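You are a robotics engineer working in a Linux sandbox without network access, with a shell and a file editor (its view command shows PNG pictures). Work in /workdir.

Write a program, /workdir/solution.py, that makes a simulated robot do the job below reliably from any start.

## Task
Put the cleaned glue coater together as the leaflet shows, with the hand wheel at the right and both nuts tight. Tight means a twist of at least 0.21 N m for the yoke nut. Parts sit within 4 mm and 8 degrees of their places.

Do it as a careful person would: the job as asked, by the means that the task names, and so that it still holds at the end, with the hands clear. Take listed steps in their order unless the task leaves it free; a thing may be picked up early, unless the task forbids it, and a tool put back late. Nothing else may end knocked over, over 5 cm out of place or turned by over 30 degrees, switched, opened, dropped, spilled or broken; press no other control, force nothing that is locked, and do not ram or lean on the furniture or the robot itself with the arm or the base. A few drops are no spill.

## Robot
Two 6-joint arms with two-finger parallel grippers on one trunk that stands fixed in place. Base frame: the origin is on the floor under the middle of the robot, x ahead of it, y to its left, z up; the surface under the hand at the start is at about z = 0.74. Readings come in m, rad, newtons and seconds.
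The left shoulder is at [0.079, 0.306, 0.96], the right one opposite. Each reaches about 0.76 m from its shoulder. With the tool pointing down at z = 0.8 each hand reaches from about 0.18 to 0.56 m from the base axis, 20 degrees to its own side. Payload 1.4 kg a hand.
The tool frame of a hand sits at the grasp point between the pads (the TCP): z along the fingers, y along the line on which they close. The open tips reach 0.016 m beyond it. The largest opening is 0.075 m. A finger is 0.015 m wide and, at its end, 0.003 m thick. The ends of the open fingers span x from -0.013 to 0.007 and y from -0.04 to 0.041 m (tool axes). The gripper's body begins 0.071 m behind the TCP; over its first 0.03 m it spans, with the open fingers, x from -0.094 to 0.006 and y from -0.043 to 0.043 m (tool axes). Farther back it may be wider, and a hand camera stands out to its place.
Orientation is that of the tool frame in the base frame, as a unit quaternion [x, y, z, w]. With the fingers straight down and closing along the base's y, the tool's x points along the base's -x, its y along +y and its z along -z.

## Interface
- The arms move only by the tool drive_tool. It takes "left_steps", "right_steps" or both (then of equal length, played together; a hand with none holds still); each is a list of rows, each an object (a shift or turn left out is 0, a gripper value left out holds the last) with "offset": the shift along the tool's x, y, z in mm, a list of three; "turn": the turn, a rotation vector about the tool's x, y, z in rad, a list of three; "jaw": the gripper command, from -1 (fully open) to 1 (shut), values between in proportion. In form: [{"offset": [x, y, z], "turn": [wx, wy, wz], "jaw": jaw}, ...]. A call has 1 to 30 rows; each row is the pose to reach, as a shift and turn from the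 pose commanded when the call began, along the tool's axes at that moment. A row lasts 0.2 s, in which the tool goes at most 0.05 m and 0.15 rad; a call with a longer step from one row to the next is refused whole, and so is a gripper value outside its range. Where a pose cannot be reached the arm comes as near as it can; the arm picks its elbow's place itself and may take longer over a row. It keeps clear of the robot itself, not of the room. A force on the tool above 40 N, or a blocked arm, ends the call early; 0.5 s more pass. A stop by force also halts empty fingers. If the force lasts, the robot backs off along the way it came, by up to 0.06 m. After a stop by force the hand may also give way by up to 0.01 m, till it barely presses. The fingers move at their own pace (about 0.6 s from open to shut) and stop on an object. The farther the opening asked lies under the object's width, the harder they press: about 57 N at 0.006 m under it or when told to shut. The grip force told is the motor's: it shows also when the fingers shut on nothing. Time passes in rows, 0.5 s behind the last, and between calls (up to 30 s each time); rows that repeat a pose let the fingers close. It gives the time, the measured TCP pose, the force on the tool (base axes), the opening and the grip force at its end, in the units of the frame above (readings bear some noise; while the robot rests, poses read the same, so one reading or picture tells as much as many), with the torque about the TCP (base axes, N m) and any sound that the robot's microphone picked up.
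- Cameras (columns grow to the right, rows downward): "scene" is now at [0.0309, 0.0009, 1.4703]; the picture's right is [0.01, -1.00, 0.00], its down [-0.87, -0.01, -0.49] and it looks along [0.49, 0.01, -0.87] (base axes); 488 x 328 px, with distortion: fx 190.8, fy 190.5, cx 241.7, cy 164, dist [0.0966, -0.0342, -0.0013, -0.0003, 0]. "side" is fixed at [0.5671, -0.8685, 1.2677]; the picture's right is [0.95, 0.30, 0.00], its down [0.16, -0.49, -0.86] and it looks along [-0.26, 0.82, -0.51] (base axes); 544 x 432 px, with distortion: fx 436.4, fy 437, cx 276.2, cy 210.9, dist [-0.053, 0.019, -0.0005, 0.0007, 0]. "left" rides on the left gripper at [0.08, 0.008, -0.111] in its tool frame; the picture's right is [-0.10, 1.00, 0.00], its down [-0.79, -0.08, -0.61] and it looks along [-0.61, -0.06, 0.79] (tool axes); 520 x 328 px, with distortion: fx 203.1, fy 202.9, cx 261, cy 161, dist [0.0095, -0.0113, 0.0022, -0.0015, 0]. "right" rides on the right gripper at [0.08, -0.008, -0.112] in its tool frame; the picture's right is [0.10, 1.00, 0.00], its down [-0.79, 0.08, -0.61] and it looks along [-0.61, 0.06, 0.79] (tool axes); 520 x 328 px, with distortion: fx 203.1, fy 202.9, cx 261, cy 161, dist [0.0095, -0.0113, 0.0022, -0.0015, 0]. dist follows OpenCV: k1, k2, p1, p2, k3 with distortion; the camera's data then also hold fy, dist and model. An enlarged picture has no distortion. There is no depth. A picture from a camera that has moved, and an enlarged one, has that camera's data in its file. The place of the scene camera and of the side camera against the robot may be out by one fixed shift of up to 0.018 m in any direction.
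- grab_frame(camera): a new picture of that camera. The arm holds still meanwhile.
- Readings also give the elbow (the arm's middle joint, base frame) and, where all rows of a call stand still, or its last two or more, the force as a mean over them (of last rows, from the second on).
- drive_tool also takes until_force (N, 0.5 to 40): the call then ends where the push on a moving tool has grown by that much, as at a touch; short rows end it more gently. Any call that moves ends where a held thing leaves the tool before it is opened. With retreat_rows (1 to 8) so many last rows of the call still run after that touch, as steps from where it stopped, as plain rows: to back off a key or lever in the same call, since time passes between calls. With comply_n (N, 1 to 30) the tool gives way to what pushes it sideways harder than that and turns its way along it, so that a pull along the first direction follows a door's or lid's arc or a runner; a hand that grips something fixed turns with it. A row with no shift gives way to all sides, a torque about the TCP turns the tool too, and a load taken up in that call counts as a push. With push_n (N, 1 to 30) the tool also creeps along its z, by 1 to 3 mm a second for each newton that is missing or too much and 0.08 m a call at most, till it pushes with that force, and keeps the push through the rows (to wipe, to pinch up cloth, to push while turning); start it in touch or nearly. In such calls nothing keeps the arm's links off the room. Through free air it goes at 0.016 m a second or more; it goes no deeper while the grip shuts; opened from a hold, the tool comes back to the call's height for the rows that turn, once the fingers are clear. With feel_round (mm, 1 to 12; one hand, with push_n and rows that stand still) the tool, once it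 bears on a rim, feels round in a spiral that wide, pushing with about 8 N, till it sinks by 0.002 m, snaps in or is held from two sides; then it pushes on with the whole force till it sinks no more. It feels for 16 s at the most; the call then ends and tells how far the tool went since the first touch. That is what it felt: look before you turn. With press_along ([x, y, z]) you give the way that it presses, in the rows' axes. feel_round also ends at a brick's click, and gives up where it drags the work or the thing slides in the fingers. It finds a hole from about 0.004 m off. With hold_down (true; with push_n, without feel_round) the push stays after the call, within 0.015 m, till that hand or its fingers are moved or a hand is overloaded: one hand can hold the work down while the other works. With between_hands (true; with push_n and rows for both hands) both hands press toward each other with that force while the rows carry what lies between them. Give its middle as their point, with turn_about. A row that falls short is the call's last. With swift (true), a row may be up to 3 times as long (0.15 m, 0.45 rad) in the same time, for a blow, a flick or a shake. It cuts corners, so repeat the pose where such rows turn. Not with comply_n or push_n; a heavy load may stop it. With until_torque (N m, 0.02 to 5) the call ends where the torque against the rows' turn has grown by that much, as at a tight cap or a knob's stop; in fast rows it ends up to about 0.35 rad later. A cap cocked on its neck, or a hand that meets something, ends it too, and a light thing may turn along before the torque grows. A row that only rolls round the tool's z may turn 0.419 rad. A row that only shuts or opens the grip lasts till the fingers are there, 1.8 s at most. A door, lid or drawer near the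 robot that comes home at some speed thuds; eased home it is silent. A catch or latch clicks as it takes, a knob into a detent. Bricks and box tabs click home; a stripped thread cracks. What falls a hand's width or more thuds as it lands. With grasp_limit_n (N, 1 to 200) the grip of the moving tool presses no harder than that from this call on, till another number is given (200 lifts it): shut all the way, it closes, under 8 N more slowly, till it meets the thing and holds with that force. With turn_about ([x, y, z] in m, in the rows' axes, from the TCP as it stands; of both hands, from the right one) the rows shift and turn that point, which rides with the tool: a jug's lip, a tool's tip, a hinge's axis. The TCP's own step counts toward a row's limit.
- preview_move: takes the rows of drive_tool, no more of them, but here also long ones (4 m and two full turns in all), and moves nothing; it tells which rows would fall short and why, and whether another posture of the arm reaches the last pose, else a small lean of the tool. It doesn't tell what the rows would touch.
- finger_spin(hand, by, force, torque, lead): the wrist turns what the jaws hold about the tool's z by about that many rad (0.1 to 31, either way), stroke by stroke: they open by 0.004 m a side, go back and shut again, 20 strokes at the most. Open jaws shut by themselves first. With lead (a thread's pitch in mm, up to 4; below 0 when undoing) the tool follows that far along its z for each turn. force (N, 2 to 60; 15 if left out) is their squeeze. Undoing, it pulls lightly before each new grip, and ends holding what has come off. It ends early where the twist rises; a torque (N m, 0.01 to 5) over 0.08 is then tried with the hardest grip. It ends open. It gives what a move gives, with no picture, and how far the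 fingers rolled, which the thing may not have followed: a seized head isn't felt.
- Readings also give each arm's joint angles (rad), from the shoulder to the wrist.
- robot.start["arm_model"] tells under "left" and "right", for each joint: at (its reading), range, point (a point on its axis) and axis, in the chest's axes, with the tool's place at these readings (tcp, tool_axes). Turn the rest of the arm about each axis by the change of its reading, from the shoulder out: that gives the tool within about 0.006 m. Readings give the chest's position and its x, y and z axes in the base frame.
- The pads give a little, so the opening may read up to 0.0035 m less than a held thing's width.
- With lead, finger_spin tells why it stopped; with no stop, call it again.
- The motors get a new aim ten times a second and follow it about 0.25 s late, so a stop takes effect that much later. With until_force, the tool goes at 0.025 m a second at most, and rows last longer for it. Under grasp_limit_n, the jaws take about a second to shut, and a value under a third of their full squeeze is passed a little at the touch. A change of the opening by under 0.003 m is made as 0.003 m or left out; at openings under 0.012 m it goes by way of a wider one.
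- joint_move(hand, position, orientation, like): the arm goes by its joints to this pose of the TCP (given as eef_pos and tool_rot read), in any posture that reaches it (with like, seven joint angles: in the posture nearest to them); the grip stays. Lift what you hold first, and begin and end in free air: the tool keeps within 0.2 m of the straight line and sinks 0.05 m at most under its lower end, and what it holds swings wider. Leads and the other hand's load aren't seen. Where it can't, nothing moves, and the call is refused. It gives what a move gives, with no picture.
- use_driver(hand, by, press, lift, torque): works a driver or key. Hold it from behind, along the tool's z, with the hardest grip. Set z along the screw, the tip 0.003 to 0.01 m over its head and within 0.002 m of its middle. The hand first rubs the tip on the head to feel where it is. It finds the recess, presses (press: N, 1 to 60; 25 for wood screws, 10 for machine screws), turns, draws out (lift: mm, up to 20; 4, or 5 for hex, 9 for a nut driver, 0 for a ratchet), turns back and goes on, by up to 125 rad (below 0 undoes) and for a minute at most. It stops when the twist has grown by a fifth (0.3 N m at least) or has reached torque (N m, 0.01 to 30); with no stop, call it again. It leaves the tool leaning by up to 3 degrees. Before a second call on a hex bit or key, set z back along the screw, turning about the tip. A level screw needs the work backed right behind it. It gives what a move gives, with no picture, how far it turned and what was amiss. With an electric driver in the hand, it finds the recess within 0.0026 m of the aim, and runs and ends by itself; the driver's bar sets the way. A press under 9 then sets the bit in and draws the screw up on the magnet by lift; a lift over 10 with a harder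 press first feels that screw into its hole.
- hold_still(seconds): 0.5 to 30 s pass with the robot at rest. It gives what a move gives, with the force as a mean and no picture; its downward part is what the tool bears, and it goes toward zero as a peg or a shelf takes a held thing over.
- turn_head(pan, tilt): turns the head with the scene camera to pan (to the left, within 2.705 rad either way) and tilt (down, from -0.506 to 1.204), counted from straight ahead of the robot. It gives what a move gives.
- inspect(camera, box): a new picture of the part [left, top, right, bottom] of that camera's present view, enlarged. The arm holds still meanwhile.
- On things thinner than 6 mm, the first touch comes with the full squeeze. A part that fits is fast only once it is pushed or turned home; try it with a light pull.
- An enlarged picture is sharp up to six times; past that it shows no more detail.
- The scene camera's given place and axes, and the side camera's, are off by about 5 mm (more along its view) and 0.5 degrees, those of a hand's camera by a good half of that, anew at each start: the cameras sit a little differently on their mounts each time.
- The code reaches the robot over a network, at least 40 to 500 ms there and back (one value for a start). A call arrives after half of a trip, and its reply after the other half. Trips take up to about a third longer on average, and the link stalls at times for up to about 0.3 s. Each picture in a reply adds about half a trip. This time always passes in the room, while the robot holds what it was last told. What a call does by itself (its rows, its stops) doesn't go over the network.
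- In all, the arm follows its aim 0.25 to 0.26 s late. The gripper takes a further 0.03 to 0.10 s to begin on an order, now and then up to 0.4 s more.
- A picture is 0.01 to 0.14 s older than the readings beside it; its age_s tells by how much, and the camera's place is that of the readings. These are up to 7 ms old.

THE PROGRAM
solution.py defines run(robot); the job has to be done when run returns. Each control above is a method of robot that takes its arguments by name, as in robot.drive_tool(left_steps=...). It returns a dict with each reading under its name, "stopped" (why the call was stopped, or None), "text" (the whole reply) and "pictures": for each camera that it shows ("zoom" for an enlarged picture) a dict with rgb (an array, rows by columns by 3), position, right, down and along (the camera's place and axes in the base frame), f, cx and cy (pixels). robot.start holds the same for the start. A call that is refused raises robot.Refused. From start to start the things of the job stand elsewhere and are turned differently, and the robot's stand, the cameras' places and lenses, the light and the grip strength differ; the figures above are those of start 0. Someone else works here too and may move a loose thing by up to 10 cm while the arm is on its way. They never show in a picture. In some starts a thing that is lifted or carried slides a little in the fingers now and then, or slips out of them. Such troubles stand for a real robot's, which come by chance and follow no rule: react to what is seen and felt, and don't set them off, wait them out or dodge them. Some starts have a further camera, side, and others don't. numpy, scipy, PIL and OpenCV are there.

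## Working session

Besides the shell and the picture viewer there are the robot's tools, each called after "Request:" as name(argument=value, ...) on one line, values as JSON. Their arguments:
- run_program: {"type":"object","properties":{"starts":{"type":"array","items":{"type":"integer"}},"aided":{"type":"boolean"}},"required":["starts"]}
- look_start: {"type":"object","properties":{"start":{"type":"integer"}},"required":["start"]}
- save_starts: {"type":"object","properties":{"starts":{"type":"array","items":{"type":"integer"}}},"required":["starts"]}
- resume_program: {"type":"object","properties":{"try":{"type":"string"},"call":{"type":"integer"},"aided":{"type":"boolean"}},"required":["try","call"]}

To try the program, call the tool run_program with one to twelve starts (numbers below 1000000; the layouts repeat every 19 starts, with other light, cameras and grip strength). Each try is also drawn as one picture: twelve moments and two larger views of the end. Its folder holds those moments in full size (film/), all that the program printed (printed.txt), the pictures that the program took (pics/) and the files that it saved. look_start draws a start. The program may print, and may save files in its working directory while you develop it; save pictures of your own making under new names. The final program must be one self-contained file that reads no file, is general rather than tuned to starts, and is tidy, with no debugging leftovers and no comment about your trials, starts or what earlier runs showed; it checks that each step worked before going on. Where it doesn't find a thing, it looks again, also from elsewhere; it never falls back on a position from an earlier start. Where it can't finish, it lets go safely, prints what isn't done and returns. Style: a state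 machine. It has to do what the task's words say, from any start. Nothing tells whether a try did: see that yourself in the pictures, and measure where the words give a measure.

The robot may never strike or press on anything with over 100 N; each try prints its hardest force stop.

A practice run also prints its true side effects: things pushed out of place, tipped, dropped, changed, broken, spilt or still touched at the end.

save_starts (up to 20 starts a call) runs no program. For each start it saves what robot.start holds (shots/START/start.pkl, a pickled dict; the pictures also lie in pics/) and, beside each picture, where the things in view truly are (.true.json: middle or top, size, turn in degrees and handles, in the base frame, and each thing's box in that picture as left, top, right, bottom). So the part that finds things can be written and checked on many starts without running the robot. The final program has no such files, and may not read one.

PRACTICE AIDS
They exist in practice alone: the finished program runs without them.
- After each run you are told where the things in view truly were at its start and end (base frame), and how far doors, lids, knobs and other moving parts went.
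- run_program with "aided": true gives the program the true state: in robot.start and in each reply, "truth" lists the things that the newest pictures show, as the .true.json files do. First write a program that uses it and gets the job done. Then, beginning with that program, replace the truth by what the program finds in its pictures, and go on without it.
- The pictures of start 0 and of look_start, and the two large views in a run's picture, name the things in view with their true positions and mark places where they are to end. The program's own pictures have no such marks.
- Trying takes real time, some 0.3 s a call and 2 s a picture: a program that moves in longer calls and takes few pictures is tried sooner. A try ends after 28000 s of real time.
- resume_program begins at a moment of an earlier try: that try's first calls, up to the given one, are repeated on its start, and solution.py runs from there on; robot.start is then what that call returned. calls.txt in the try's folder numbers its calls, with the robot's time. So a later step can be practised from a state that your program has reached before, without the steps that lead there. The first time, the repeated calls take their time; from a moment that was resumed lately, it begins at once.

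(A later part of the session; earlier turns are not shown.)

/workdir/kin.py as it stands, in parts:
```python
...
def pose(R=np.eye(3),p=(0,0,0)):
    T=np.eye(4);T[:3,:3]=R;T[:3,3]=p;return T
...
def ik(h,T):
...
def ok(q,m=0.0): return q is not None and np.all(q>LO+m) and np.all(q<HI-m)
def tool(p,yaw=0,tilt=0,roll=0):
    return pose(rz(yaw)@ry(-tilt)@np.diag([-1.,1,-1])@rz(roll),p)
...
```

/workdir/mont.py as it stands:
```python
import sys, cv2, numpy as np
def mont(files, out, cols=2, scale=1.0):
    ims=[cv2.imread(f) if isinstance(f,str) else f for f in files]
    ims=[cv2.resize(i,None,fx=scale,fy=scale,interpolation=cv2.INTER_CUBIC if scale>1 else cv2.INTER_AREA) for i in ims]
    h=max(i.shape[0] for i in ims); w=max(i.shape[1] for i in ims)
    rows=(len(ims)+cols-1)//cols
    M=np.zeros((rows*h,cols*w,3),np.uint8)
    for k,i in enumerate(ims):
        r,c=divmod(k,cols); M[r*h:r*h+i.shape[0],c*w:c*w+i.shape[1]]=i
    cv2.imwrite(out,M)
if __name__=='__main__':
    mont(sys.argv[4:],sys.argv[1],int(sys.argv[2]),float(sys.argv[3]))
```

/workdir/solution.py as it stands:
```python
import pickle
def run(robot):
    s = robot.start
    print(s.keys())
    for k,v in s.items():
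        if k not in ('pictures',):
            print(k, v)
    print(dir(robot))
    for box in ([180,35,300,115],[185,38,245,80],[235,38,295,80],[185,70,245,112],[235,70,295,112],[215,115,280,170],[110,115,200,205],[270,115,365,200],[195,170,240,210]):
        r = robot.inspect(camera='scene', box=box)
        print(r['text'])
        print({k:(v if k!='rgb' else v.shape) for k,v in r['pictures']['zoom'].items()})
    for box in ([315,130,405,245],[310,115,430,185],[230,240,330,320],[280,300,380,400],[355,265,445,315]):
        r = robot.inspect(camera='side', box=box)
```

```bash
cd /workdir; mkdir -p ex; sed '/^if __name__/,$d' kin.py > ex/head.py; cat >> ex/head.py <<'EOF'
import pickle, time
np.set_printoptions(precision=4,suppress=True,linewidth=170)
class Rec:
    def __init__(s,robot):
        s.robot=robot; s.log=[]; s.last=robot.start; s.log.append(('start',{},robot.start))
    def call(s,name,**kw):
        r=getattr(s.robot,name)(**kw)
        s.log.append((name,kw,r))
        if 'left_eef_pos' in r: s.last=r
        return r
    def T(s,h): return pose(Rot.from_quat(s.last[h+'_tool_rot']).as_matrix(),s.last[h+'_eef_pos'])
    def q(s,h): return np.array(s.last[h+'_joint angles'])[[0,1,3,4,5,6]]
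    def jm(s,h,T):
        q=ik(h,T); assert ok(q),q
        return s.call('joint_move',hand=h,position=[float(v) for v in T[:3,3]],orientation=[float(v) for v in Rot.from_matrix(T[:3,:3]).as_quat()])
    def save(s): pickle.dump(s.log,open('log.pkl','wb'))
def err(A,B):
    return np.r_[(B[:3,3]-A[:3,3])*1000,np.degrees(Rot.from_matrix(B[:3,:3]@A[:3,:3].T).as_rotvec())].round(1)
def project(p,X):
    d=np.asarray(X)-p['position']; z=d@p['along']
    return np.array([p['cx']+p['f']*(d@p['right'])/z,p['cy']+p['f']*(d@p['down'])/z]),z
def zoom(R,cam,p,X,rad):
    uv,z=project(p,X); r=p['f']*rad/z; H,W=p['rgb'].shape[:2]
    b=[uv[0]-r*W/H,uv[1]-r,uv[0]+r*W/H,uv[1]+r]
    b=[int(np.clip(b[0],0,W-8)),int(np.clip(b[1],0,H-8)),int(np.clip(b[2],8,W)),int(np.clip(b[3],8,H))]
    return R.call('inspect',camera=cam,box=b)
EOF
cat ex/head.py > solution.py; cat >> solution.py <<'EOF'
def run(robot):
    R=Rec(robot)
    t0=time.time()
    h='right'
    T=tool((0.36,-0.1,0.95),np.radians(35),np.radians(0))
    r=R.jm(h,T); print(r['text']); print(r.keys(), time.time()-t0)
    print('err',err(T,R.T(h)),ik(h,T)-R.q(h))
    r=R.call('hold_still',seconds=1); print(r['text']);print('err',err(T,R.T(h)))
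    t0=time.time()
    r=R.call('grab_frame',camera=h); print(r['text'],r.keys(),time.time()-t0)
    p=r['pictures'][h]
    t0=time.time()
    r=zoom(R,h,p,(0.49,-0.004,0.80),0.11); print(r['text'],r.keys(),time.time()-t0)
    t0=time.time()
    r=R.call('drive_tool',right_steps=[{'offset':[0,0,0]}]); print(r['text'],r.keys(),r['pictures'].keys(),time.time()-t0)
    print('err',err(T,R.T(h)))
    C=T.copy()
    for ax in range(3):
      for d in [1]*6+[-1]*10+[4]:
        o=[0,0,0];o[ax]=d
        r=R.call('drive_tool',right_steps=[{'offset':o}])
        C=C@pose(p=np.array(o)/1000)
        print(ax,d,'cmd',err(T,C)[:3],'is',err(T,R.T(h)),(ik(h,C)-R.q(h)).round(3),r['right_force'],r['clock'])
    print(time.time()-t0)
    r=R.call('preview_move',right_steps=[{'offset':[-300,0,0]}]); print(r['text'],r.keys())
    R.save()
EOF
```

```text
(no output)
```

Request:
run_program(starts=[0], aided=true)

```text
start 0: the program ran to its end; ended at 44 s after 57 calls; force stops 0; side effects: none; picture: runs/003_start0/film.png
truly, at the start (base frame, m): coater frame middle [0.49, -0.004, 0.814], turned -97.0 degrees; glue trough middle [0.324, 0.408, 0.76], turned -63.0 degrees; feed table middle [0.293, 0.121, 0.769], turned 88.0 degrees; steel roller middle [0.428, 0.317, 0.777], turned -90.0 degrees; rubber roller middle [0.508, 0.329, 0.777], turned -90.0 degrees; yoke middle [0.583, 0.319, 0.761], turned -90.0 degrees; lower bearing middle [0.541, -0.454, 0.752], turned -121.0 degrees; middle bearing middle [0.372, -0.301, 0.77], turned -124.0 degrees; upper bearing middle [0.314, -0.261, 0.761], turned 171.0 degrees; spring sleeve middle [0.335, -0.398, 0.759], turned -100.0 degrees; lower bearing middle [0.472, -0.147, 0.757], turned 149.0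 degrees; middle bearing middle [0.466, -0.435, 0.77], turned -47.0 degrees; upper bearing middle [0.476, -0.287, 0.761], turned -69.0 degrees; spring sleeve middle [0.442, -0.364, 0.759], turned -99.0 degrees; yoke nut middle [0.633, -0.232, 0.749], turned 88.0 degrees; yoke nut middle [0.555, -0.283, 0.757], turned -125.0 degrees
truly, at the end (base frame, m): coater frame middle [0.49, -0.004, 0.814], turned -97.0 degrees; glue trough middle [0.324, 0.408, 0.76], turned -63.0 degrees; feed table middle [0.293, 0.121, 0.769], turned 88.0 degrees; steel roller middle [0.428, 0.317, 0.777], turned -90.0 degrees; rubber roller middle [0.508, 0.329, 0.777], turned -90.0 degrees; yoke middle [0.583, 0.319, 0.761], turned -90.0 degrees; lower bearing middle [0.541, -0.454, 0.752], turned -121.0 degrees; middle bearing middle [0.372, -0.301, 0.77], turned -124.0 degrees; upper bearing middle [0.314, -0.261, 0.761], turned 171.0 degrees; spring sleeve middle [0.335, -0.398, 0.759], turned -100.0 degrees; lower bearing middle [0.472, -0.147, 0.757], turned 149.0 degrees; middle bearing middle [0.466, -0.435, 0.77], turned -47.0 degrees; upper bearing middle [0.476, -0.287, 0.761], turned -69.0 degrees; spring sleeve middle [0.442, -0.364, 0.759], turned -99.0 degrees; yoke nut middle [0.633, -0.232, 0.749], turned 88.0 degrees; yoke nut middle [0.555, -0.283, 0.757], turned -125.0 degrees
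.3, 1.7, 0.3] 29.7
1 4 cmd [0. 0. 0.] is [ 1.4  1.5  2.3  0.5 -0.2 -0.2] [ 0.     0.001  0.008 -0.001  0.005 -0.003] [1.1, 0.9, 1.0] 30.5
2 1 cmd [ 0.  0. -1.] is [ 1.   2.   2.3  0.5 -0.2 -0.1] [-0.002  0.001  0.012 -0.005  0.005 -0.003] [0.4, 0.8, 0.2] 31.3
2 1 cmd [ 0.  0. -2.] is [ 1.   1.6  2.   0.5 -0.2 -0.2] [ 0.     0.001  0.015 -0.009  0.005 -0.003] [0.8, 0.7, 0.6] 32.0
2 1 cmd [ 0.  0. -3.] is [-0.1  0.5  0.1  0.4 -0.  -0.2] [ 0.     0.001  0.012 -0.009  0.005 -0.003] [1.0, 1.0, 1.1] 32.8
2 1 cmd [ 0.  0. -4.] is [ 0.4  0.9 -0.1  0.4 -0.1 -0.2] [ 0.     0.001  0.016 -0.011  0.005 -0.003] [1.6, 0.3, 1.1] 33.6
2 1 cmd [ 0.  0. -5.] is [ 0.4  0.5 -1.3  0.4 -0.1 -0.2] [ 0.     0.001  0.013 -0.01   0.005 -0.003] [1.8, 0.5, 1.0] 34.4
2 1 cmd [ 0.  0. -6.] is [-0.7  0.5 -3.6  0.3  0.1 -0.2] [ 0.     0.001  0.007 -0.007  0.005 -0.003] [1.1, 0.8, 1.0] 35.2
2 -1 cmd [ 0.  0. -5.] is [-0.7  0.7 -3.7  0.3  0.1 -0.2] [ 0.     0.001  0.003 -0.003  0.005 -0.003] [-0.3, -0.1, -1.3] 36.0
2 -1 cmd [ 0.  0. -4.] is [-0.8  0.8 -3.7  0.3  0.1 -0.1] [ 0.     0.001 -0.    -0.001  0.005 -0.003] [0.3, -0.9, -0.3] 36.7
2 -1 cmd [ 0.  0. -3.] is [-0.7  0.4 -3.6  0.2  0.2 -0.2] [ 0.     0.001 -0.004  0.003  0.005 -0.003] [-1.6, 0.4, -0.3] 37.5
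2 -1 cmd [ 0.  0. -2.] is [-0.8 -0.1 -3.3  0.1  0.3 -0.2] [ 0.     0.001 -0.008  0.005  0.005 -0.003] [-0.7, 0.1, -0.7] 38.3
2 -1 cmd [ 0.  0. -1.] is [-0.7  0.8 -1.4  0.2  0.2 -0.2] [ 0.     0.001 -0.003  0.002  0.005 -0.003] [-2.1, -0.8, -0.5] 39.2
2 -1 cmd [0. 0. 0.] is [-0.7  0.9 -1.3  0.2  0.2 -0.1] [ 0.     0.001 -0.007  0.006  0.005 -0.003] [-1.5, -1.0, -1.6] 40.0
2 -1 cmd [0. 0. 1.] is [-1.4  0.  -0.5  0.1  0.3 -0.1] [ 0.     0.001 -0.008  0.005  0.005 -0.003] [-1.1, -1.7, -0.5] 40.7
2 -1 cmd [0. 0. 2.] is [-1.5 -0.1 -0.4  0.1  0.3 -0.1] [ 0.     0.001 -0.012  0.007  0.005 -0.003] [-2.4, -0.3, -1.3] 41.5
2 -1 cmd [0. 0. 3.] is [-1.1  0.1  1.2  0.1  0.4 -0.2] [ 0.     0.001 -0.009  0.004  0.005 -0.003] [-1.3, -1.2, -1.0] 42.3
2 -1 cmd [0. 0. 4.] is [-1.5 -0.2  1.8  0.1  0.4 -0.2] [ 0.     0.001 -0.012  0.005  0.005 -0.003] [-2.1, -0.3, -1.5] 43.1
2 4 cmd [0. 0. 0.] is [-1.3  0.   1.7  0.1  0.4 -0.2] [ 0.     0.001  0.005 -0.009  0.005 -0.003] [0.2, -0.1, -0.8] 43.8
17.12808084487915
right hand would fall short: row 1 (row 1: joint 4 at its end (1 is at the shoulder); short by 0.242 m and 0.0 rad; no clear posture reaches the last pose from here) dict_keys(['stopped', 'text', 'right hand would fall short', 'truth', 'pictures'])
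```

```bash
cd /workdir; cat runs/002*/printed.txt | cut -c1-400; ls runs/002*/ runs/002*/pics; head -20 runs/002*/calls.txt
```

```text
cat: 'runs/002*/printed.txt': No such file or directory
ls: cannot access 'runs/002*/': No such file or directory
ls: cannot access 'runs/002*/pics': No such file or directory
head: cannot open 'runs/002*/calls.txt' for reading: No such file or directory
```

```bash
cd /workdir; D=$(ls -d runs/* | tail -1); cat $D/printed.txt | cut -c1-260 | head -105 | grep -v "^left_\|chest\|head pan"; ls $D $D/pics; head -8 $D/calls.txt
```

```text
clock: 1.1
right_eef_pos: [0.3517, -0.0992, 0.9467]
right_tool_rot: [-0.296, 0.955, -0.001, -0.011]
right_force: [-2.2, -1.5, -0.7]
right_moment: [0.0, -0.01, 0.0]
right_finger_gap: 0.0751
right_grasp_force: 0.1
right_joint angles: [0.6, 0.52, 0.0, 1.304, 1.34, 1.566, 0.0]
right_elbow: [0.1848, -0.2152, 1.189]
dict_keys(['stopped', 'text', 'clock', 'left_eef_pos', 'left_tool_rot', 'left_force', 'left_moment', 'left_finger_gap', 'left_grasp_force', 'left_joint angles', 'left_elbow', 'right_eef_pos', 'right_tool_rot', 'right_force', 'right_moment', 'right_finger_gap',
err [-8.3  0.8 -3.3 -0.5  1.2 -0.6] [-0.0095  0.005  -0.0253 -0.002   0.0048 -0.0204]
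clock: 2.7
right_eef_pos: [0.3553, -0.0991, 0.9485]
right_tool_rot: [-0.297, 0.955, 0.001, -0.006]
right_force: [-1.2, 0.0, -0.7]
right_mean force: [-1.28, -0.73, -0.96]
right_moment: [0.01, 0.02, -0.04]
right_finger_gap: 0.0751
right_grasp_force: 0.0
right_joint angles: [0.595, 0.52, 0.0, 1.293, 1.339, 1.566, -0.009]
right_elbow: [0.1848, -0.2152, 1.189]
err [-4.7  0.9 -1.5 -0.1  0.7 -0.4]
taken dict_keys(['stopped', 'text', 'taken', 'truth', 'pictures']) 0.4946262836456299
2.62 times; it has an f, cx and cy of its own dict_keys(['stopped', 'text', '2.62 times; it has an f, cx and cy of its own', 'truth', 'pictures']) 0.38733577728271484
clock: 3.7
right_eef_pos: [0.3554, -0.0991, 0.9486]
right_tool_rot: [-0.297, 0.955, 0.001, -0.006]
right_force: [-1.2, -0.6, -0.4]
right_mean force: [-1.37, -0.31, -0.59]
right_moment: [0.01, 0.04, 0.0]
right_finger_gap: 0.0751
right_grasp_force: 0.0
right_joint angles: [0.595, 0.52, 0.0, 1.293, 1.339, 1.566, -0.009]
right_elbow: [0.1848, -0.2152, 1.189]
right joints allow a turn about the tool's z of: [2.094, -2.094]
err [-4.6  0.9 -1.4 -0.1  0.7 -0.4]
0 1 cmd [-0.8 -0.6  0. ] is [-4.6  0.9 -1.4 -0.1  0.7 -0.4] [-0.005  0.001 -0.007 -0.003  0.005 -0.011] [-1.8, 0.1, -1.2] 4.4
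0 1 cmd [-1.6 -1.1  0. ] is [-4.5  0.8 -1.3 -0.1  0.7 -0.4] [-0.005 -0.004 -0.    -0.006  0.005 -0.011] [-1.2, 0.1, -0.3] 5.2
0 1 cmd [-2.5 -1.7  0. ] is [-4.4  0.8 -1.3 -0.1  0.6 -0.4] [-0.005 -0.008  0.006 -0.008  0.005 -0.012] [0.5, 2.0, 0.8] 6.0
0 1 cmd [-3.3 -2.3  0. ] is [-5.   0.4 -2.2 -0.1  0.8 -0.3] [-0.005 -0.012  0.006 -0.006  0.005 -0.011] [1.6, 2.4, 1.1] 6.8
0 1 cmd [-4.1 -2.9  0. ] is [-5.1 -0.1 -2.8 -0.1  0.8 -0.3] [-0.005 -0.017  0.012 -0.008  0.005 -0.011] [2.0, 0.8, 0.2] 7.6
0 1 cmd [-4.9 -3.4  0. ] is [-6.6 -0.8 -4.5 -0.3  1.  -0.3] [-0.005 -0.019  0.009 -0.007  0.005 -0.011] [1.7, 1.5, 0.4] 8.6
0 -1 cmd [-4.1 -2.9  0. ] is [-6.5 -0.9 -4.6 -0.3  1.1 -0.4] [-0.005 -0.017  0.003 -0.005  0.005 -0.011] [0.3, 0.6, 0.1] 9.4
0 -1 cmd [-3.3 -2.3  0. ] is [-6.5 -0.9 -4.6 -0.3  1.1 -0.4] [-0.005 -0.012 -0.004 -0.003  0.005 -0.011] [0.0, 0.3, -0.6] 10.2
0 -1 cmd [-2.5 -1.7  0. ] is [-6.5 -1.1 -4.5 -0.3  1.1 -0.4] [-0.005 -0.008 -0.008 -0.002  0.005 -0.011] [-1.7, 0.0, 0.1] 10.9
0 -1 cmd [-1.6 -1.1  0. ] is [-5.3 -0.2 -3.5 -0.2  0.8 -0.4] [-0.005 -0.004 -0.012  0.     0.005 -0.01 ] [-1.5, -1.1, -1.2] 11.7
0 -1 cmd [-0.8 -0.6  0. ] is [-5.1 -0.2 -3.4 -0.2  0.8 -0.4] [-0.005  0.001 -0.017  0.003  0.005 -0.01 ] [-1.6, -0.7, -0.9] 12.5
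0 -1 cmd [0. 0. 0.] is [-3.6  1.  -1.8 -0.   0.5 -0.4] [-0.005  0.005 -0.014  0.005  0.005 -0.01 ] [-1.3, -0.7, -1.1] 13.3
0 -1 cmd [0.8 0.6 0. ] is [-1.7  2.1  0.6  0.4 -0.  -0.4] [-0.004  0.009 -0.011  0.005  0.005 -0.01 ] [-1.8, -1.2, -1.3] 14.1
0 -1 cmd [1.6 1.1 0. ] is [-1.4  2.6  1.1  0.4 -0.1 -0.4] [-0.004  0.014 -0.014  0.006  0.005 -0.01 ] [-2.9, -1.7, -0.7] 14.8
0 -1 cmd [2.5 1.7 0. ] is [-0.7  3.4  2.3  0.5 -0.2 -0.3] [-0.004  0.016 -0.016  0.008  0.005 -0.01 ] [-1.7, -0.7, -1.5] 15.6
0 -1 cmd [3.3 2.3 0. ] is [ 0.   3.4  3.2  0.6 -0.4 -0.4] [-0.004  0.021 -0.017  0.008  0.005 -0.01 ] [-3.5, -1.1, -1.2] 16.5
0 4 cmd [0. 0. 0.] is [ 0.5  3.7  2.8  0.6 -0.4 -0.4] [-0.003  0.001  0.012 -0.001  0.005 -0.01 ] [0.8, 0.1, -0.3] 17.3
1 1 cmd [-0.6  0.8  0. ] is [ 0.   3.8  2.6  0.6 -0.4 -0.3] [-0.002  0.001  0.01  -0.001  0.005 -0.008] [1.0, 0.7, 1.8] 18.1
1 1 cmd [-1.1  1.6  0. ] is [-0.2  4.3  2.9  0.6 -0.4 -0.3] [-0.002  0.001  0.01  -0.001  0.005 -0.005] [0.3, 1.3, 1.4] 18.8
1 1 cmd [-1.7  2.5  0. ] is [-0.4  4.4  2.9  0.6 -0.3 -0.2] [ 0.001  0.001  0.01  -0.001  0.005 -0.004] [-0.5, 0.1, -0.5] 19.6
1 1 cmd [-2.3  3.3  0. ] is [-0.8  4.8  2.7  0.6 -0.3 -0.2] [ 0.001  0.001  0.01  -0.001  0.005 -0.001] [-0.4, 0.3, 0.3] 20.4
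1 1 cmd [-2.9  4.1  0. ] is [-0.9  5.   2.7  0.6 -0.3 -0.1] [ 0.004  0.001  0.01  -0.001  0.005  0.001] [0.0, 0.6, 1.5] 21.2
1 1 cmd [-3.4  4.9  0. ] is [-1.1  5.1  2.7  0.6 -0.3 -0.1] [ 0.005  0.001  0.01  -0.001  0.005  0.003] [-0.4, -0.5, 0.4] 21.9
1 -1 cmd [-2.9  4.1  0. ] is [-1.1  5.1  2.7  0.6 -0.3 -0.1] [ 0.003  0.001  0.01  -0.001  0.005  0.001] [-0.3, 0.2, 0.0] 22.7
1 -1 cmd [-2.3  3.3  0. ] is [-0.9  4.7  2.6  0.6 -0.3 -0.2] [ 0.001  0.001  0.01  -0.001  0.005 -0.001] [0.3, 0.6, 0.8] 23.5
1 -1 cmd [-1.7  2.5  0. ] is [-0.8  4.5  2.6  0.6 -0.3 -0.2] [-0.001  0.001  0.01  -0.001  0.005 -0.004] [0.0, 0.6, 0.3] 24.3
1 -1 cmd [-1.1  1.6  0. ] is [-0.4  4.2  2.7  0.6 -0.3 -0.3] [-0.002  0.001  0.01  -0.001  0.005 -0.006] [0.9, -0.2, -0.1] 25.1
1 -1 cmd [-0.6  0.8  0. ] is [-0.3  3.9  2.6  0.6 -0.3 -0.3] [-0.002  0.001  0.01  -0.001  0.005 -0.008] [0.1, -0.3, -0.5] 25.8
1 -1 cmd [0. 0. 0.] is [ 0.   3.3  2.4  0.6 -0.3 -0.4] [-0.005  0.001  0.008 -0.001  0.005 -0.01 ] [0.4, 0.6, 0.8] 26.6
1 -1 cmd [ 0.6 -0.8  0. ] is [ 0.1  3.1  2.3  0.5 -0.2 -0.4] [-0.005  0.001  0.008 -0.001  0.005 -0.013] [0.9, 1.6, -0.4] 27.4
1 -1 cmd [ 1.1 -1.6  0. ] is [ 0.3  2.3  2.4  0.5 -0.2 -0.4] [-0.006  0.001  0.007 -0.001  0.005 -0.013] [-0.8, -0.1, 0.4] 28.2
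1 -1 cmd [ 1.7 -2.5  0. ] is [ 0.6  1.9  2.4  0.6 -0.3 -0.3] [-0.009  0.001  0.007 -0.001  0.005 -0.014] [0.5, 0.0, 1.3] 28.9
1 -1 cmd [ 2.3 -3.3  0. ] is [ 1.9  0.6  2.2  0.5 -0.2 -0.4] [-0.005  0.001  0.007 -0.001  0.005 -0.013] [0.3, 1.7, 0.3] 29.7
1 4 cmd [0. 0. 0.] is [ 1.4  1.5  2.3  0.5 -0.2 -0.2] [ 0.     0.001  0.008 -0.001  0.005 -0.003] [1.1, 0.9, 1.0] 30.5
runs/003_start0:
calls.txt
film
film.png
log.pkl
pics
printed.txt
solution.py

runs/003_start0/pics:
000_left.json
000_left.png
000_right.json
000_right.png
000_scene.json
000_scene.png
000_side.json
000_side.png
003_right.json
003_right.png
004_zoom.json
004_zoom.png
1 1.1 s joint_move
2 2.7 s hold_still
3 2.7 s grab_frame
4 2.8 s inspect
5 3.7 s drive_tool
6 4.4 s drive_tool
7 5.2 s drive_tool
8 6.0 s drive_tool
```

```bash
cd /workdir; P=runs/003_start0/pics; python3 mont.py v/a.png 2 1.5 $P/003_right.png $P/004_zoom.png; cat $P/004_zoom.json
```

```text
{"position": [0.296, -0.1528, 1.0618], "right": [-0.6449, 0.7643, 0.0059], "down": [0.6113, 0.5112, 0.6042], "along": [0.4588, 0.3933, -0.7968], "f": 531.4, "cx": 278.8, "cy": 110.6, "age_s": 0.027}
```

View /workdir/v/a.png

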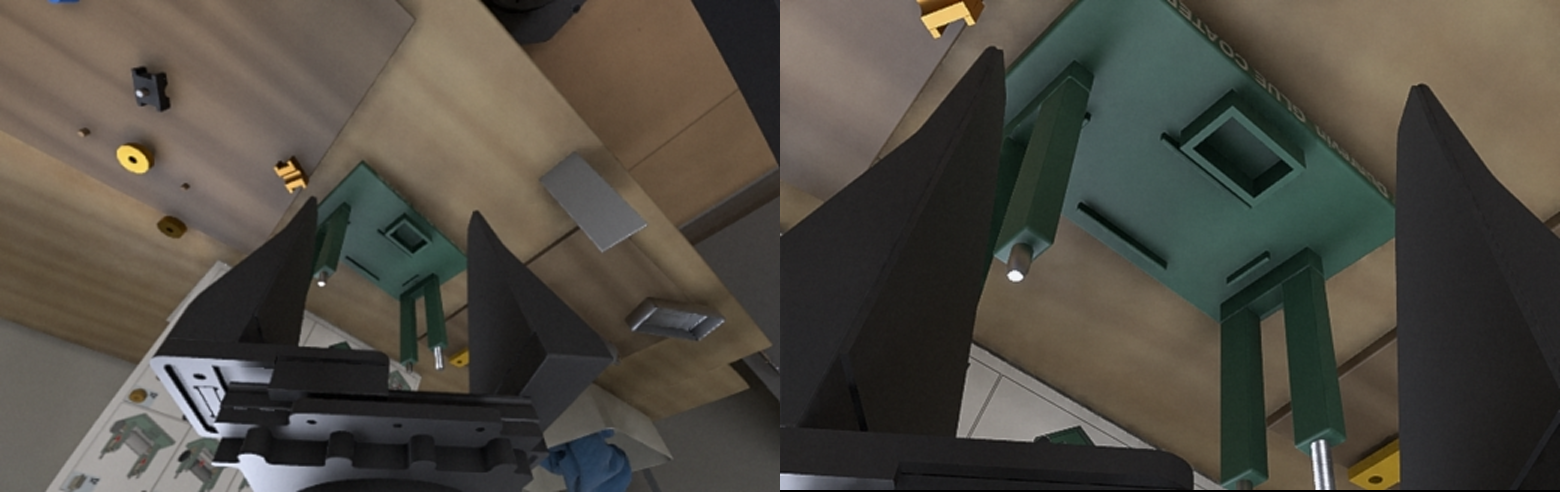

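```bash
cd /workdir; cat ex/head.py > solution.py; cat >> solution.py <<'EOF'
def look_pose(h,X,dist,az,el):
    """tool pose whose camera sees X 18 deg above the optical axis"""
    best=None
    for dy in np.radians([0]):
        tilt=np.radians(el)-np.radians(18)
        T=tool((0,0,0),az+dy,tilt)
        d=rz(az)@np.array([np.sin(np.radians(el)),0,-np.cos(np.radians(el))])
        cam=np.array(X)-d*dist
        T[:3,3]=cam-T[:3,:3]@np.array([0.08,0,-0.111])
        if ok(ik(h,T),0.03): return T
def run(robot):
    R=Rec(robot)
    tr=robot.start['truth']
    R.jm('right',tool((0.2,-0.55,1.05),np.radians(-60)))
    R.jm('left',tool((0.2,0.55,1.05),np.radians(60)))
    ps={c:R.call('grab_frame',camera=c)['pictures'][c] for c in ('scene','side')}
    for t in tr:
        for c in ps:
            zoom(R,c,ps[c],t['centre'],max(t['size'])*0.55+0.005)
            R.log[-1]+=(t,)
    R.call('inspect',camera='scene',box=[200,85,290,125])
    for t in tr:
        X=np.array(t['centre']); h='right' if X[1]<0.05 else 'left'
        big=max(t['size'])>0.05
        az0=np.arctan2(X[1]+0.3*SIDE[h],X[0]-0.06)
        n=0
        for daz,el in ((0,18),(0,50),(55,40),(-55,40)):
            dist=0.2 if not big else 0.26
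            T=look_pose(h,X,dist,az0+np.radians(daz),el)
            if T is None or T[2,3]<0.81: continue
            if abs(T[1,3])<0.2 and T[0,3]>0.33 and T[2,3]<0.92: continue
            try:
                U=R.T(h).copy(); 
                if U[2,3]<0.93:
                    R.call('drive_tool',**{h+'_steps':[{'offset':list(U[:3,:3].T@np.array([0,0,k*40.]))} for k in (1,2,3)]})
                V=T.copy(); V[2,3]=max(V[2,3],0.94)
                if ok(ik(h,V)): R.jm(h,V)
                R.jm(h,T)
            except robot.Refused as e:
                print('refused',e); continue
            R.call('hold_still',seconds=0.6)
            p=R.call('grab_frame',camera=h)['pictures'][h]
            R.log[-1]+=(t,)
            zoom(R,h,p,X,max(t['size'])*0.5+0.018)
            R.log[-1]+=(t,)
            print(t['name'],daz,el,len(R.log)-1)
        if t['name'] in('coater frame','yoke'):
            R.jm(h,tool((0.3,-0.35*SIDE[h],1.0),0))
    R.save()
    print('\n'*1500)
EOF
```

```text
(no output)
```

Request:
run_program(starts=[0], aided=true)

```text
start 0: the program crashed; ended at 0 s after 0 calls; force stops 0; side effects: none; picture: runs/004_start0/film.png
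truly, at the start (base frame, m): coater frame middle [0.49, -0.004, 0.814], turned -97.0 degrees; glue trough middle [0.324, 0.408, 0.76], turned -63.0 degrees; feed table middle [0.293, 0.121, 0.769], turned 88.0 degrees; steel roller middle [0.428, 0.317, 0.777], turned -90.0 degrees; rubber roller middle [0.508, 0.329, 0.777], turned -90.0 degrees; yoke middle [0.583, 0.319, 0.761], turned -90.0 degrees; lower bearing middle [0.541, -0.454, 0.752], turned -121.0 degrees; middle bearing middle [0.372, -0.301, 0.77], turned -124.0 degrees; upper bearing middle [0.314, -0.261, 0.761], turned 171.0 degrees; spring sleeve middle [0.335, -0.398, 0.759], turned -100.0 degrees; lower bearing middle [0.472, -0.147, 0.757], turned 149.0 degrees; middle bearing middle [0.466, -0.435, 0.77], turned -47.0 degrees; upper bearing middle [0.476, -0.287, 0.761], turned -69.0 degrees; spring sleeve middle [0.442, -0.364, 0.759], turned -99.0 degrees; yoke nut middle [0.633, -0.232, 0.749], turned 88.0 degrees; yoke nut middle [0.555, -0.283, 0.757], turned -125.0 degrees
truly, at the end (base frame, m): coater frame middle [0.49, -0.004, 0.814], turned -97.0 degrees; glue trough middle [0.324, 0.408, 0.76], turned -63.0 degrees; feed table middle [0.293, 0.121, 0.769], turned 88.0 degrees; steel roller middle [0.428, 0.317, 0.777], turned -90.0 degrees; rubber roller middle [0.508, 0.329, 0.777], turned -90.0 degrees; yoke middle [0.583, 0.319, 0.761], turned -90.0 degrees; lower bearing middle [0.541, -0.454, 0.752], turned -121.0 degrees; middle bearing middle [0.372, -0.301, 0.77], turned -124.0 degrees; upper bearing middle [0.314, -0.261, 0.761], turned 171.0 degrees; spring sleeve middle [0.335, -0.398, 0.759], turned -100.0 degrees; lower bearing middle [0.472, -0.147, 0.757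], turned 149.0 degrees; middle bearing middle [0.466, -0.435, 0.77], turned -47.0 degrees; upper bearing middle [0.476, -0.287, 0.761], turned -69.0 degrees; spring sleeve middle [0.442, -0.364, 0.759], turned -99.0 degrees; yoke nut middle [0.633, -0.232, 0.749], turned 88.0 degrees; yoke nut middle [0.555, -0.283, 0.757], turned -125.0 degrees
Traceback (most recent call last):
  File "solution.py", line 73, in run
    R.jm('right',tool((0.2,-0.55,1.05),np.radians(-60)))
    ~~~~^^^^^^^^^^^^^^^^^^^^^^^^^^^^^^^^^^^^^^^^^^^^^^^^
  File "solution.py", line 47, in jm
    q=ik(h,T); assert ok(q),q
                      ~~^^^
AssertionError: [-1.0586  0.2681  1.238   1.6356  1.5708 -0.0114]
```

```bash
cd /workdir; D=$(ls -d runs/* | tail -1); grep . $D/printed.txt | tr '\n' ';'
```

```text
(no output)
```

```bash
cd /workdir; sed -i 's/np.radians(-60)))/np.radians(-60),0.5))/; s/np.radians(60)))/np.radians(60),0.5))/; s/-0.35\*SIDE\[h\],1.0),0))/-0.35*SIDE[h],1.0),0,0.3))/' solution.py; grep -n "R.jm" solution.py
```

```text
73:    R.jm('right',tool((0.2,-0.55,1.05),np.radians(-60),0.5))
74:    R.jm('left',tool((0.2,0.55,1.05),np.radians(60),0.5))
96:                if ok(ik(h,V)): R.jm(h,V)
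97:                R.jm(h,T)
107:            R.jm(h,tool((0.3,-0.35*SIDE[h],1.0),0,0.3))
```

Request:
run_program(starts=[0], aided=true)

```text
start 0: the program ran to its end; ended at 250 s after 340 calls; force stops 0; side effects: none; picture: runs/005_start0/film.png
truly, at the start (base frame, m): coater frame middle [0.49, -0.004, 0.814], turned -97.0 degrees; glue trough middle [0.324, 0.408, 0.76], turned -63.0 degrees; feed table middle [0.293, 0.121, 0.769], turned 88.0 degrees; steel roller middle [0.428, 0.317, 0.777], turned -90.0 degrees; rubber roller middle [0.508, 0.329, 0.777], turned -90.0 degrees; yoke middle [0.583, 0.319, 0.761], turned -90.0 degrees; lower bearing middle [0.541, -0.454, 0.752], turned -121.0 degrees; middle bearing middle [0.372, -0.301, 0.77], turned -124.0 degrees; upper bearing middle [0.314, -0.261, 0.761], turned 171.0 degrees; spring sleeve middle [0.335, -0.398, 0.759], turned -100.0 degrees; lower bearing middle [0.472, -0.147, 0.757], turned 149.0 degrees; middle bearing middle [0.466, -0.435, 0.77], turned -47.0 degrees; upper bearing middle [0.476, -0.287, 0.761], turned -69.0 degrees; spring sleeve middle [0.442, -0.364, 0.759], turned -99.0 degrees; yoke nut middle [0.633, -0.232, 0.749], turned 88.0 degrees; yoke nut middle [0.555, -0.283, 0.757], turned -125.0 degrees
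truly, at the end (base frame, m): coater frame middle [0.49, -0.004, 0.814], turned -97.0 degrees; glue trough middle [0.324, 0.408, 0.76], turned -63.0 degrees; feed table middle [0.293, 0.121, 0.769], turned 88.0 degrees; steel roller middle [0.428, 0.317, 0.777], turned -90.0 degrees; rubber roller middle [0.508, 0.329, 0.777], turned -90.0 degrees; yoke middle [0.583, 0.319, 0.761], turned -90.0 degrees; lower bearing middle [0.541, -0.454, 0.752], turned -121.0 degrees; middle bearing middle [0.372, -0.301, 0.77], turned -124.0 degrees; upper bearing middle [0.314, -0.261, 0.761], turned 171.0 degrees; spring sleeve middle [0.335, -0.398, 0.759], turned -100.0 degrees; lower bearing middle [0.472, -0.147, 0.757], turned 149.0 degrees; middle bearing middle [0.466, -0.435, 0.77], turned -47.0 degrees; upper bearing middle [0.476, -0.287, 0.761], turned -69.0 degrees; spring sleeve middle [0.442, -0.364, 0.759], turned -99.0 degrees; yoke nut middle [0.633, -0.232, 0.749], turned 88.0 degrees; yoke nut middle [0.555, -0.283, 0.757], turned -125.0 degrees
18 77
feed table 0 50 83
feed table 55 40 89
feed table -55 40 95
steel roller 0 18 101
steel roller 0 50 107
steel roller 55 40 113
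steel roller -55 40 119
rubber roller 0 50 125
rubber roller 55 40 131
rubber roller -55 40 137
yoke 0 50 143
yoke 55 40 149
yoke -55 40 155
lower bearing 0 50 161
lower bearing 55 40 167
lower bearing -55 40 173
middle bearing 0 18 179
middle bearing 0 50 185
middle bearing 55 40 191
middle bearing -55 40 197
upper bearing 0 18 203
upper bearing 0 50 209
upper bearing 55 40 215
upper bearing -55 40 221
spring sleeve 0 18 227
spring sleeve 0 50 233
spring sleeve 55 40 239
spring sleeve -55 40 245
middle bearing 0 18 250
middle bearing 0 50 256
middle bearing 55 40 262
middle bearing -55 40 268
upper bearing 0 18 273
upper bearing 0 50 279
upper bearing 55 40 285
upper bearing -55 40 291
spring sleeve 0 18 297
spring sleeve 0 50 303
spring sleeve 55 40 309
spring sleeve -55 40 315
yoke nut 0 50 321
yoke nut 0 50 327
yoke nut 55 40 333
yoke nut -55 40 339
```

```bash
cd /workdir; D=$(ls -d runs/* | tail -1); grep . $D/printed.txt | tr '\n' ';'
```

```text
coater frame 0 50 42;coater frame 55 40 47;coater frame -55 40 52;glue trough 0 18 58;refused it found no way there; nothing moved;glue trough 55 40 65;glue trough -55 40 71;feed table 0 18 77;feed table 0 50 83;feed table 55 40 89;feed table -55 40 95;steel roller 0 18 101;steel roller 0 50 107;steel roller 55 40 113;steel roller -55 40 119;rubber roller 0 50 125;rubber roller 55 40 131;rubber roller -55 40 137;yoke 0 50 143;yoke 55 40 149;yoke -55 40 155;lower bearing 0 50 161;lower bearing 55 40 167;lower bearing -55 40 173;middle bearing 0 18 179;middle bearing 0 50 185;middle bearing 55 40 191;middle bearing -55 40 197;upper bearing 0 18 203;upper bearing 0 50 209;upper bearing 55 40 215;upper bearing -55 40 221;spring sleeve 0 18 227;spring sleeve 0 50 233;spring sleeve 55 40 239;spring sleeve -55 40 245;middle bearing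 0 18 250;middle bearing 0 50 256;middle bearing 55 40 262;middle bearing -55 40 268;upper bearing 0 18 273;upper bearing 0 50 279;upper bearing 55 40 285;upper bearing -55 40 291;spring sleeve 0 18 297;spring sleeve 0 50 303;spring sleeve 55 40 309;spring sleeve -55 40 315;yoke nut 0 50 321;yoke nut 0 50 327;yoke nut 55 40 333;yoke nut -55 40 339;
```

```bash
cd /workdir; P=runs/005_start0/pics; f(){ for n in "$@"; do printf "$P/%03d_zoom.png " $n; done; }; python3 mont.py v/a.png 3 1.15 $(f 42 47 52 58 65 71 77 83 89 95 37 7) ; python3 mont.py v/b.png 3 1.15 $(f 101 107 113 119 125 131 137 143 149 155 12 14);  python3 mont.py v/c.png 4 0.9 $(f 161 167 173 26 179 185 191 197 203 209 215 221 227 233 321 327)
```

```text
[ WARN:0@0.009] global loadsave.cpp:275 findDecoder imread_('runs/005_start0/pics/042_zoom.png'): can't open/read file: check file path/integrity
[ WARN:0@0.009] global loadsave.cpp:275 findDecoder imread_('runs/005_start0/pics/047_zoom.png'): can't open/read file: check file path/integrity
[ WARN:0@0.009] global loadsave.cpp:275 findDecoder imread_('runs/005_start0/pics/052_zoom.png'): can't open/read file: check file path/integrity
[ WARN:0@0.009] global loadsave.cpp:275 findDecoder imread_('runs/005_start0/pics/058_zoom.png'): can't open/read file: check file path/integrity
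[ WARN:0@0.009] global loadsave.cpp:275 findDecoder imread_('runs/005_start0/pics/065_zoom.png'): can't open/read file: check file path/integrity
[ WARN:0@0.009] global loadsave.cpp:275 findDecoder imread_('runs/005_start0/pics/071_zoom.png'): can't open/read file: check file path/integrity
[ WARN:0@0.016] global loadsave.cpp:275 findDecoder imread_('runs/005_start0/pics/083_zoom.png'): can't open/read file: check file path/integrity
[ WARN:0@0.016] global loadsave.cpp:275 findDecoder imread_('runs/005_start0/pics/089_zoom.png'): can't open/read file: check file path/integrity
[ WARN:0@0.016] global loadsave.cpp:275 findDecoder imread_('runs/005_start0/pics/095_zoom.png'): can't open/read file: check file path/integrity
Traceback (most recent call last):
  File "/workdir/mont.py", line 12, in <module>
    mont(sys.argv[4:],sys.argv[1],int(sys.argv[2]),float(sys.argv[3]))
    ~~~~^^^^^^^^^^^^^^^^^^^^^^^^^^^^^^^^^^^^^^^^^^^^^^^^^^^^^^^^^^^^^^
  File "/workdir/mont.py", line 4, in mont
    ims=[cv2.resize(i,None,fx=scale,fy=scale,interpolation=cv2.INTER_CUBIC if scale>1 else cv2.INTER_AREA) for i in ims]
         ~~~~~~~~~~^^^^^^^^^^^^^^^^^^^^^^^^^^^^^^^^^^^^^^^^^^^^^^^^^^^^^^^^^^^^^^^^^^^^^^^^^^^^^^^^^^^^^^^
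cv2.error: OpenCV(4.12.0) /io/opencv/modules/imgproc/src/resize.cpp:4208: error: (-215:Assertion failed) !ssize.empty() in function 'resize'

[ WARN:0@0.006] global loadsave.cpp:275 findDecoder imread_('runs/005_start0/pics/101_zoom.png'): can't open/read file: check file path/integrity
[ WARN:0@0.006] global loadsave.cpp:275 findDecoder imread_('runs/005_start0/pics/107_zoom.png'): can't open/read file: check file path/integrity
[ WARN:0@0.006] global loadsave.cpp:275 findDecoder imread_('runs/005_start0/pics/113_zoom.png'): can't open/read file: check file path/integrity
[ WARN:0@0.006] global loadsave.cpp:275 findDecoder imread_('runs/005_start0/pics/119_zoom.png'): can't open/read file: check file path/integrity
[ WARN:0@0.012] global loadsave.cpp:275 findDecoder imread_('runs/005_start0/pics/131_zoom.png'): can't open/read file: check file path/integrity
[ WARN:0@0.012] global loadsave.cpp:275 findDecoder imread_('runs/005_start0/pics/137_zoom.png'): can't open/read file: check file path/integrity
[ WARN:0@0.012] global loadsave.cpp:275 findDecoder imread_('runs/005_start0/pics/143_zoom.png'): can't open/read file: check file path/integrity
[ WARN:0@0.012] global loadsave.cpp:275 findDecoder imread_('runs/005_start0/pics/149_zoom.png'): can't open/read file: check file path/integrity
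[ WARN:0@0.012] global loadsave.cpp:275 findDecoder imread_('runs/005_start0/pics/155_zoom.png'): can't open/read file: check file path/integrity
Traceback (most recent call last):
  File "/workdir/mont.py", line 12, in <module>
    mont(sys.argv[4:],sys.argv[1],int(sys.argv[2]),float(sys.argv[3]))
    ~~~~^^^^^^^^^^^^^^^^^^^^^^^^^^^^^^^^^^^^^^^^^^^^^^^^^^^^^^^^^^^^^^
  File "/workdir/mont.py", line 4, in mont
    ims=[cv2.resize(i,None,fx=scale,fy=scale,interpolation=cv2.INTER_CUBIC if scale>1 else cv2.INTER_AREA) for i in ims]
         ~~~~~~~~~~^^^^^^^^^^^^^^^^^^^^^^^^^^^^^^^^^^^^^^^^^^^^^^^^^^^^^^^^^^^^^^^^^^^^^^^^^^^^^^^^^^^^^^^
cv2.error: OpenCV(4.12.0) /io/opencv/modules/imgproc/src/resize.cpp:4208: error: (-215:Assertion failed) !ssize.empty() in function 'resize'

[ WARN:0@0.006] global loadsave.cpp:275 findDecoder imread_('runs/005_start0/pics/161_zoom.png'): can't open/read file: check file path/integrity
[ WARN:0@0.006] global loadsave.cpp:275 findDecoder imread_('runs/005_start0/pics/167_zoom.png'): can't open/read file: check file path/integrity
[ WARN:0@0.019] global loadsave.cpp:275 findDecoder imread_('runs/005_start0/pics/179_zoom.png'): can't open/read file: check file path/integrity
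[ WARN:0@0.019] global loadsave.cpp:275 findDecoder imread_('runs/005_start0/pics/185_zoom.png'): can't open/read file: check file path/integrity
[ WARN:0@0.019] global loadsave.cpp:275 findDecoder imread_('runs/005_start0/pics/191_zoom.png'): can't open/read file: check file path/integrity
[ WARN:0@0.019] global loadsave.cpp:275 findDecoder imread_('runs/005_start0/pics/197_zoom.png'): can't open/read file: check file path/integrity
[ WARN:0@0.019] global loadsave.cpp:275 findDecoder imread_('runs/005_start0/pics/203_zoom.png'): can't open/read file: check file path/integrity
[ WARN:0@0.019] global loadsave.cpp:275 findDecoder imread_('runs/005_start0/pics/209_zoom.png'): can't open/read file: check file path/integrity
[ WARN:0@0.019] global loadsave.cpp:275 findDecoder imread_('runs/005_start0/pics/215_zoom.png'): can't open/read file: check file path/integrity
[ WARN:0@0.019] global loadsave.cpp:275 findDecoder imread_('runs/005_start0/pics/221_zoom.png'): can't open/read file: check file path/integrity
[ WARN:0@0.029] global loadsave.cpp:275 findDecoder imread_('runs/005_start0/pics/321_zoom.png'): can't open/read file: check file path/integrity
[ WARN:0@0.029] global loadsave.cpp:275 findDecoder imread_('runs/005_start0/pics/327_zoom.png'): can't open/read file: check file path/integrity
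Traceback (most recent call last):
  File "/workdir/mont.py", line 12, in <module>
    mont(sys.argv[4:],sys.argv[1],int(sys.argv[2]),float(sys.argv[3]))
    ~~~~^^^^^^^^^^^^^^^^^^^^^^^^^^^^^^^^^^^^^^^^^^^^^^^^^^^^^^^^^^^^^^
  File "/workdir/mont.py", line 4, in mont
    ims=[cv2.resize(i,None,fx=scale,fy=scale,interpolation=cv2.INTER_CUBIC if scale>1 else cv2.INTER_AREA) for i in ims]
         ~~~~~~~~~~^^^^^^^^^^^^^^^^^^^^^^^^^^^^^^^^^^^^^^^^^^^^^^^^^^^^^^^^^^^^^^^^^^^^^^^^^^^^^^^^^^^^^^^
cv2.error: OpenCV(4.12.0) /io/opencv/modules/imgproc/src/resize.cpp:4208: error: (-215:Assertion failed) !ssize.empty() in function 'resize'
```

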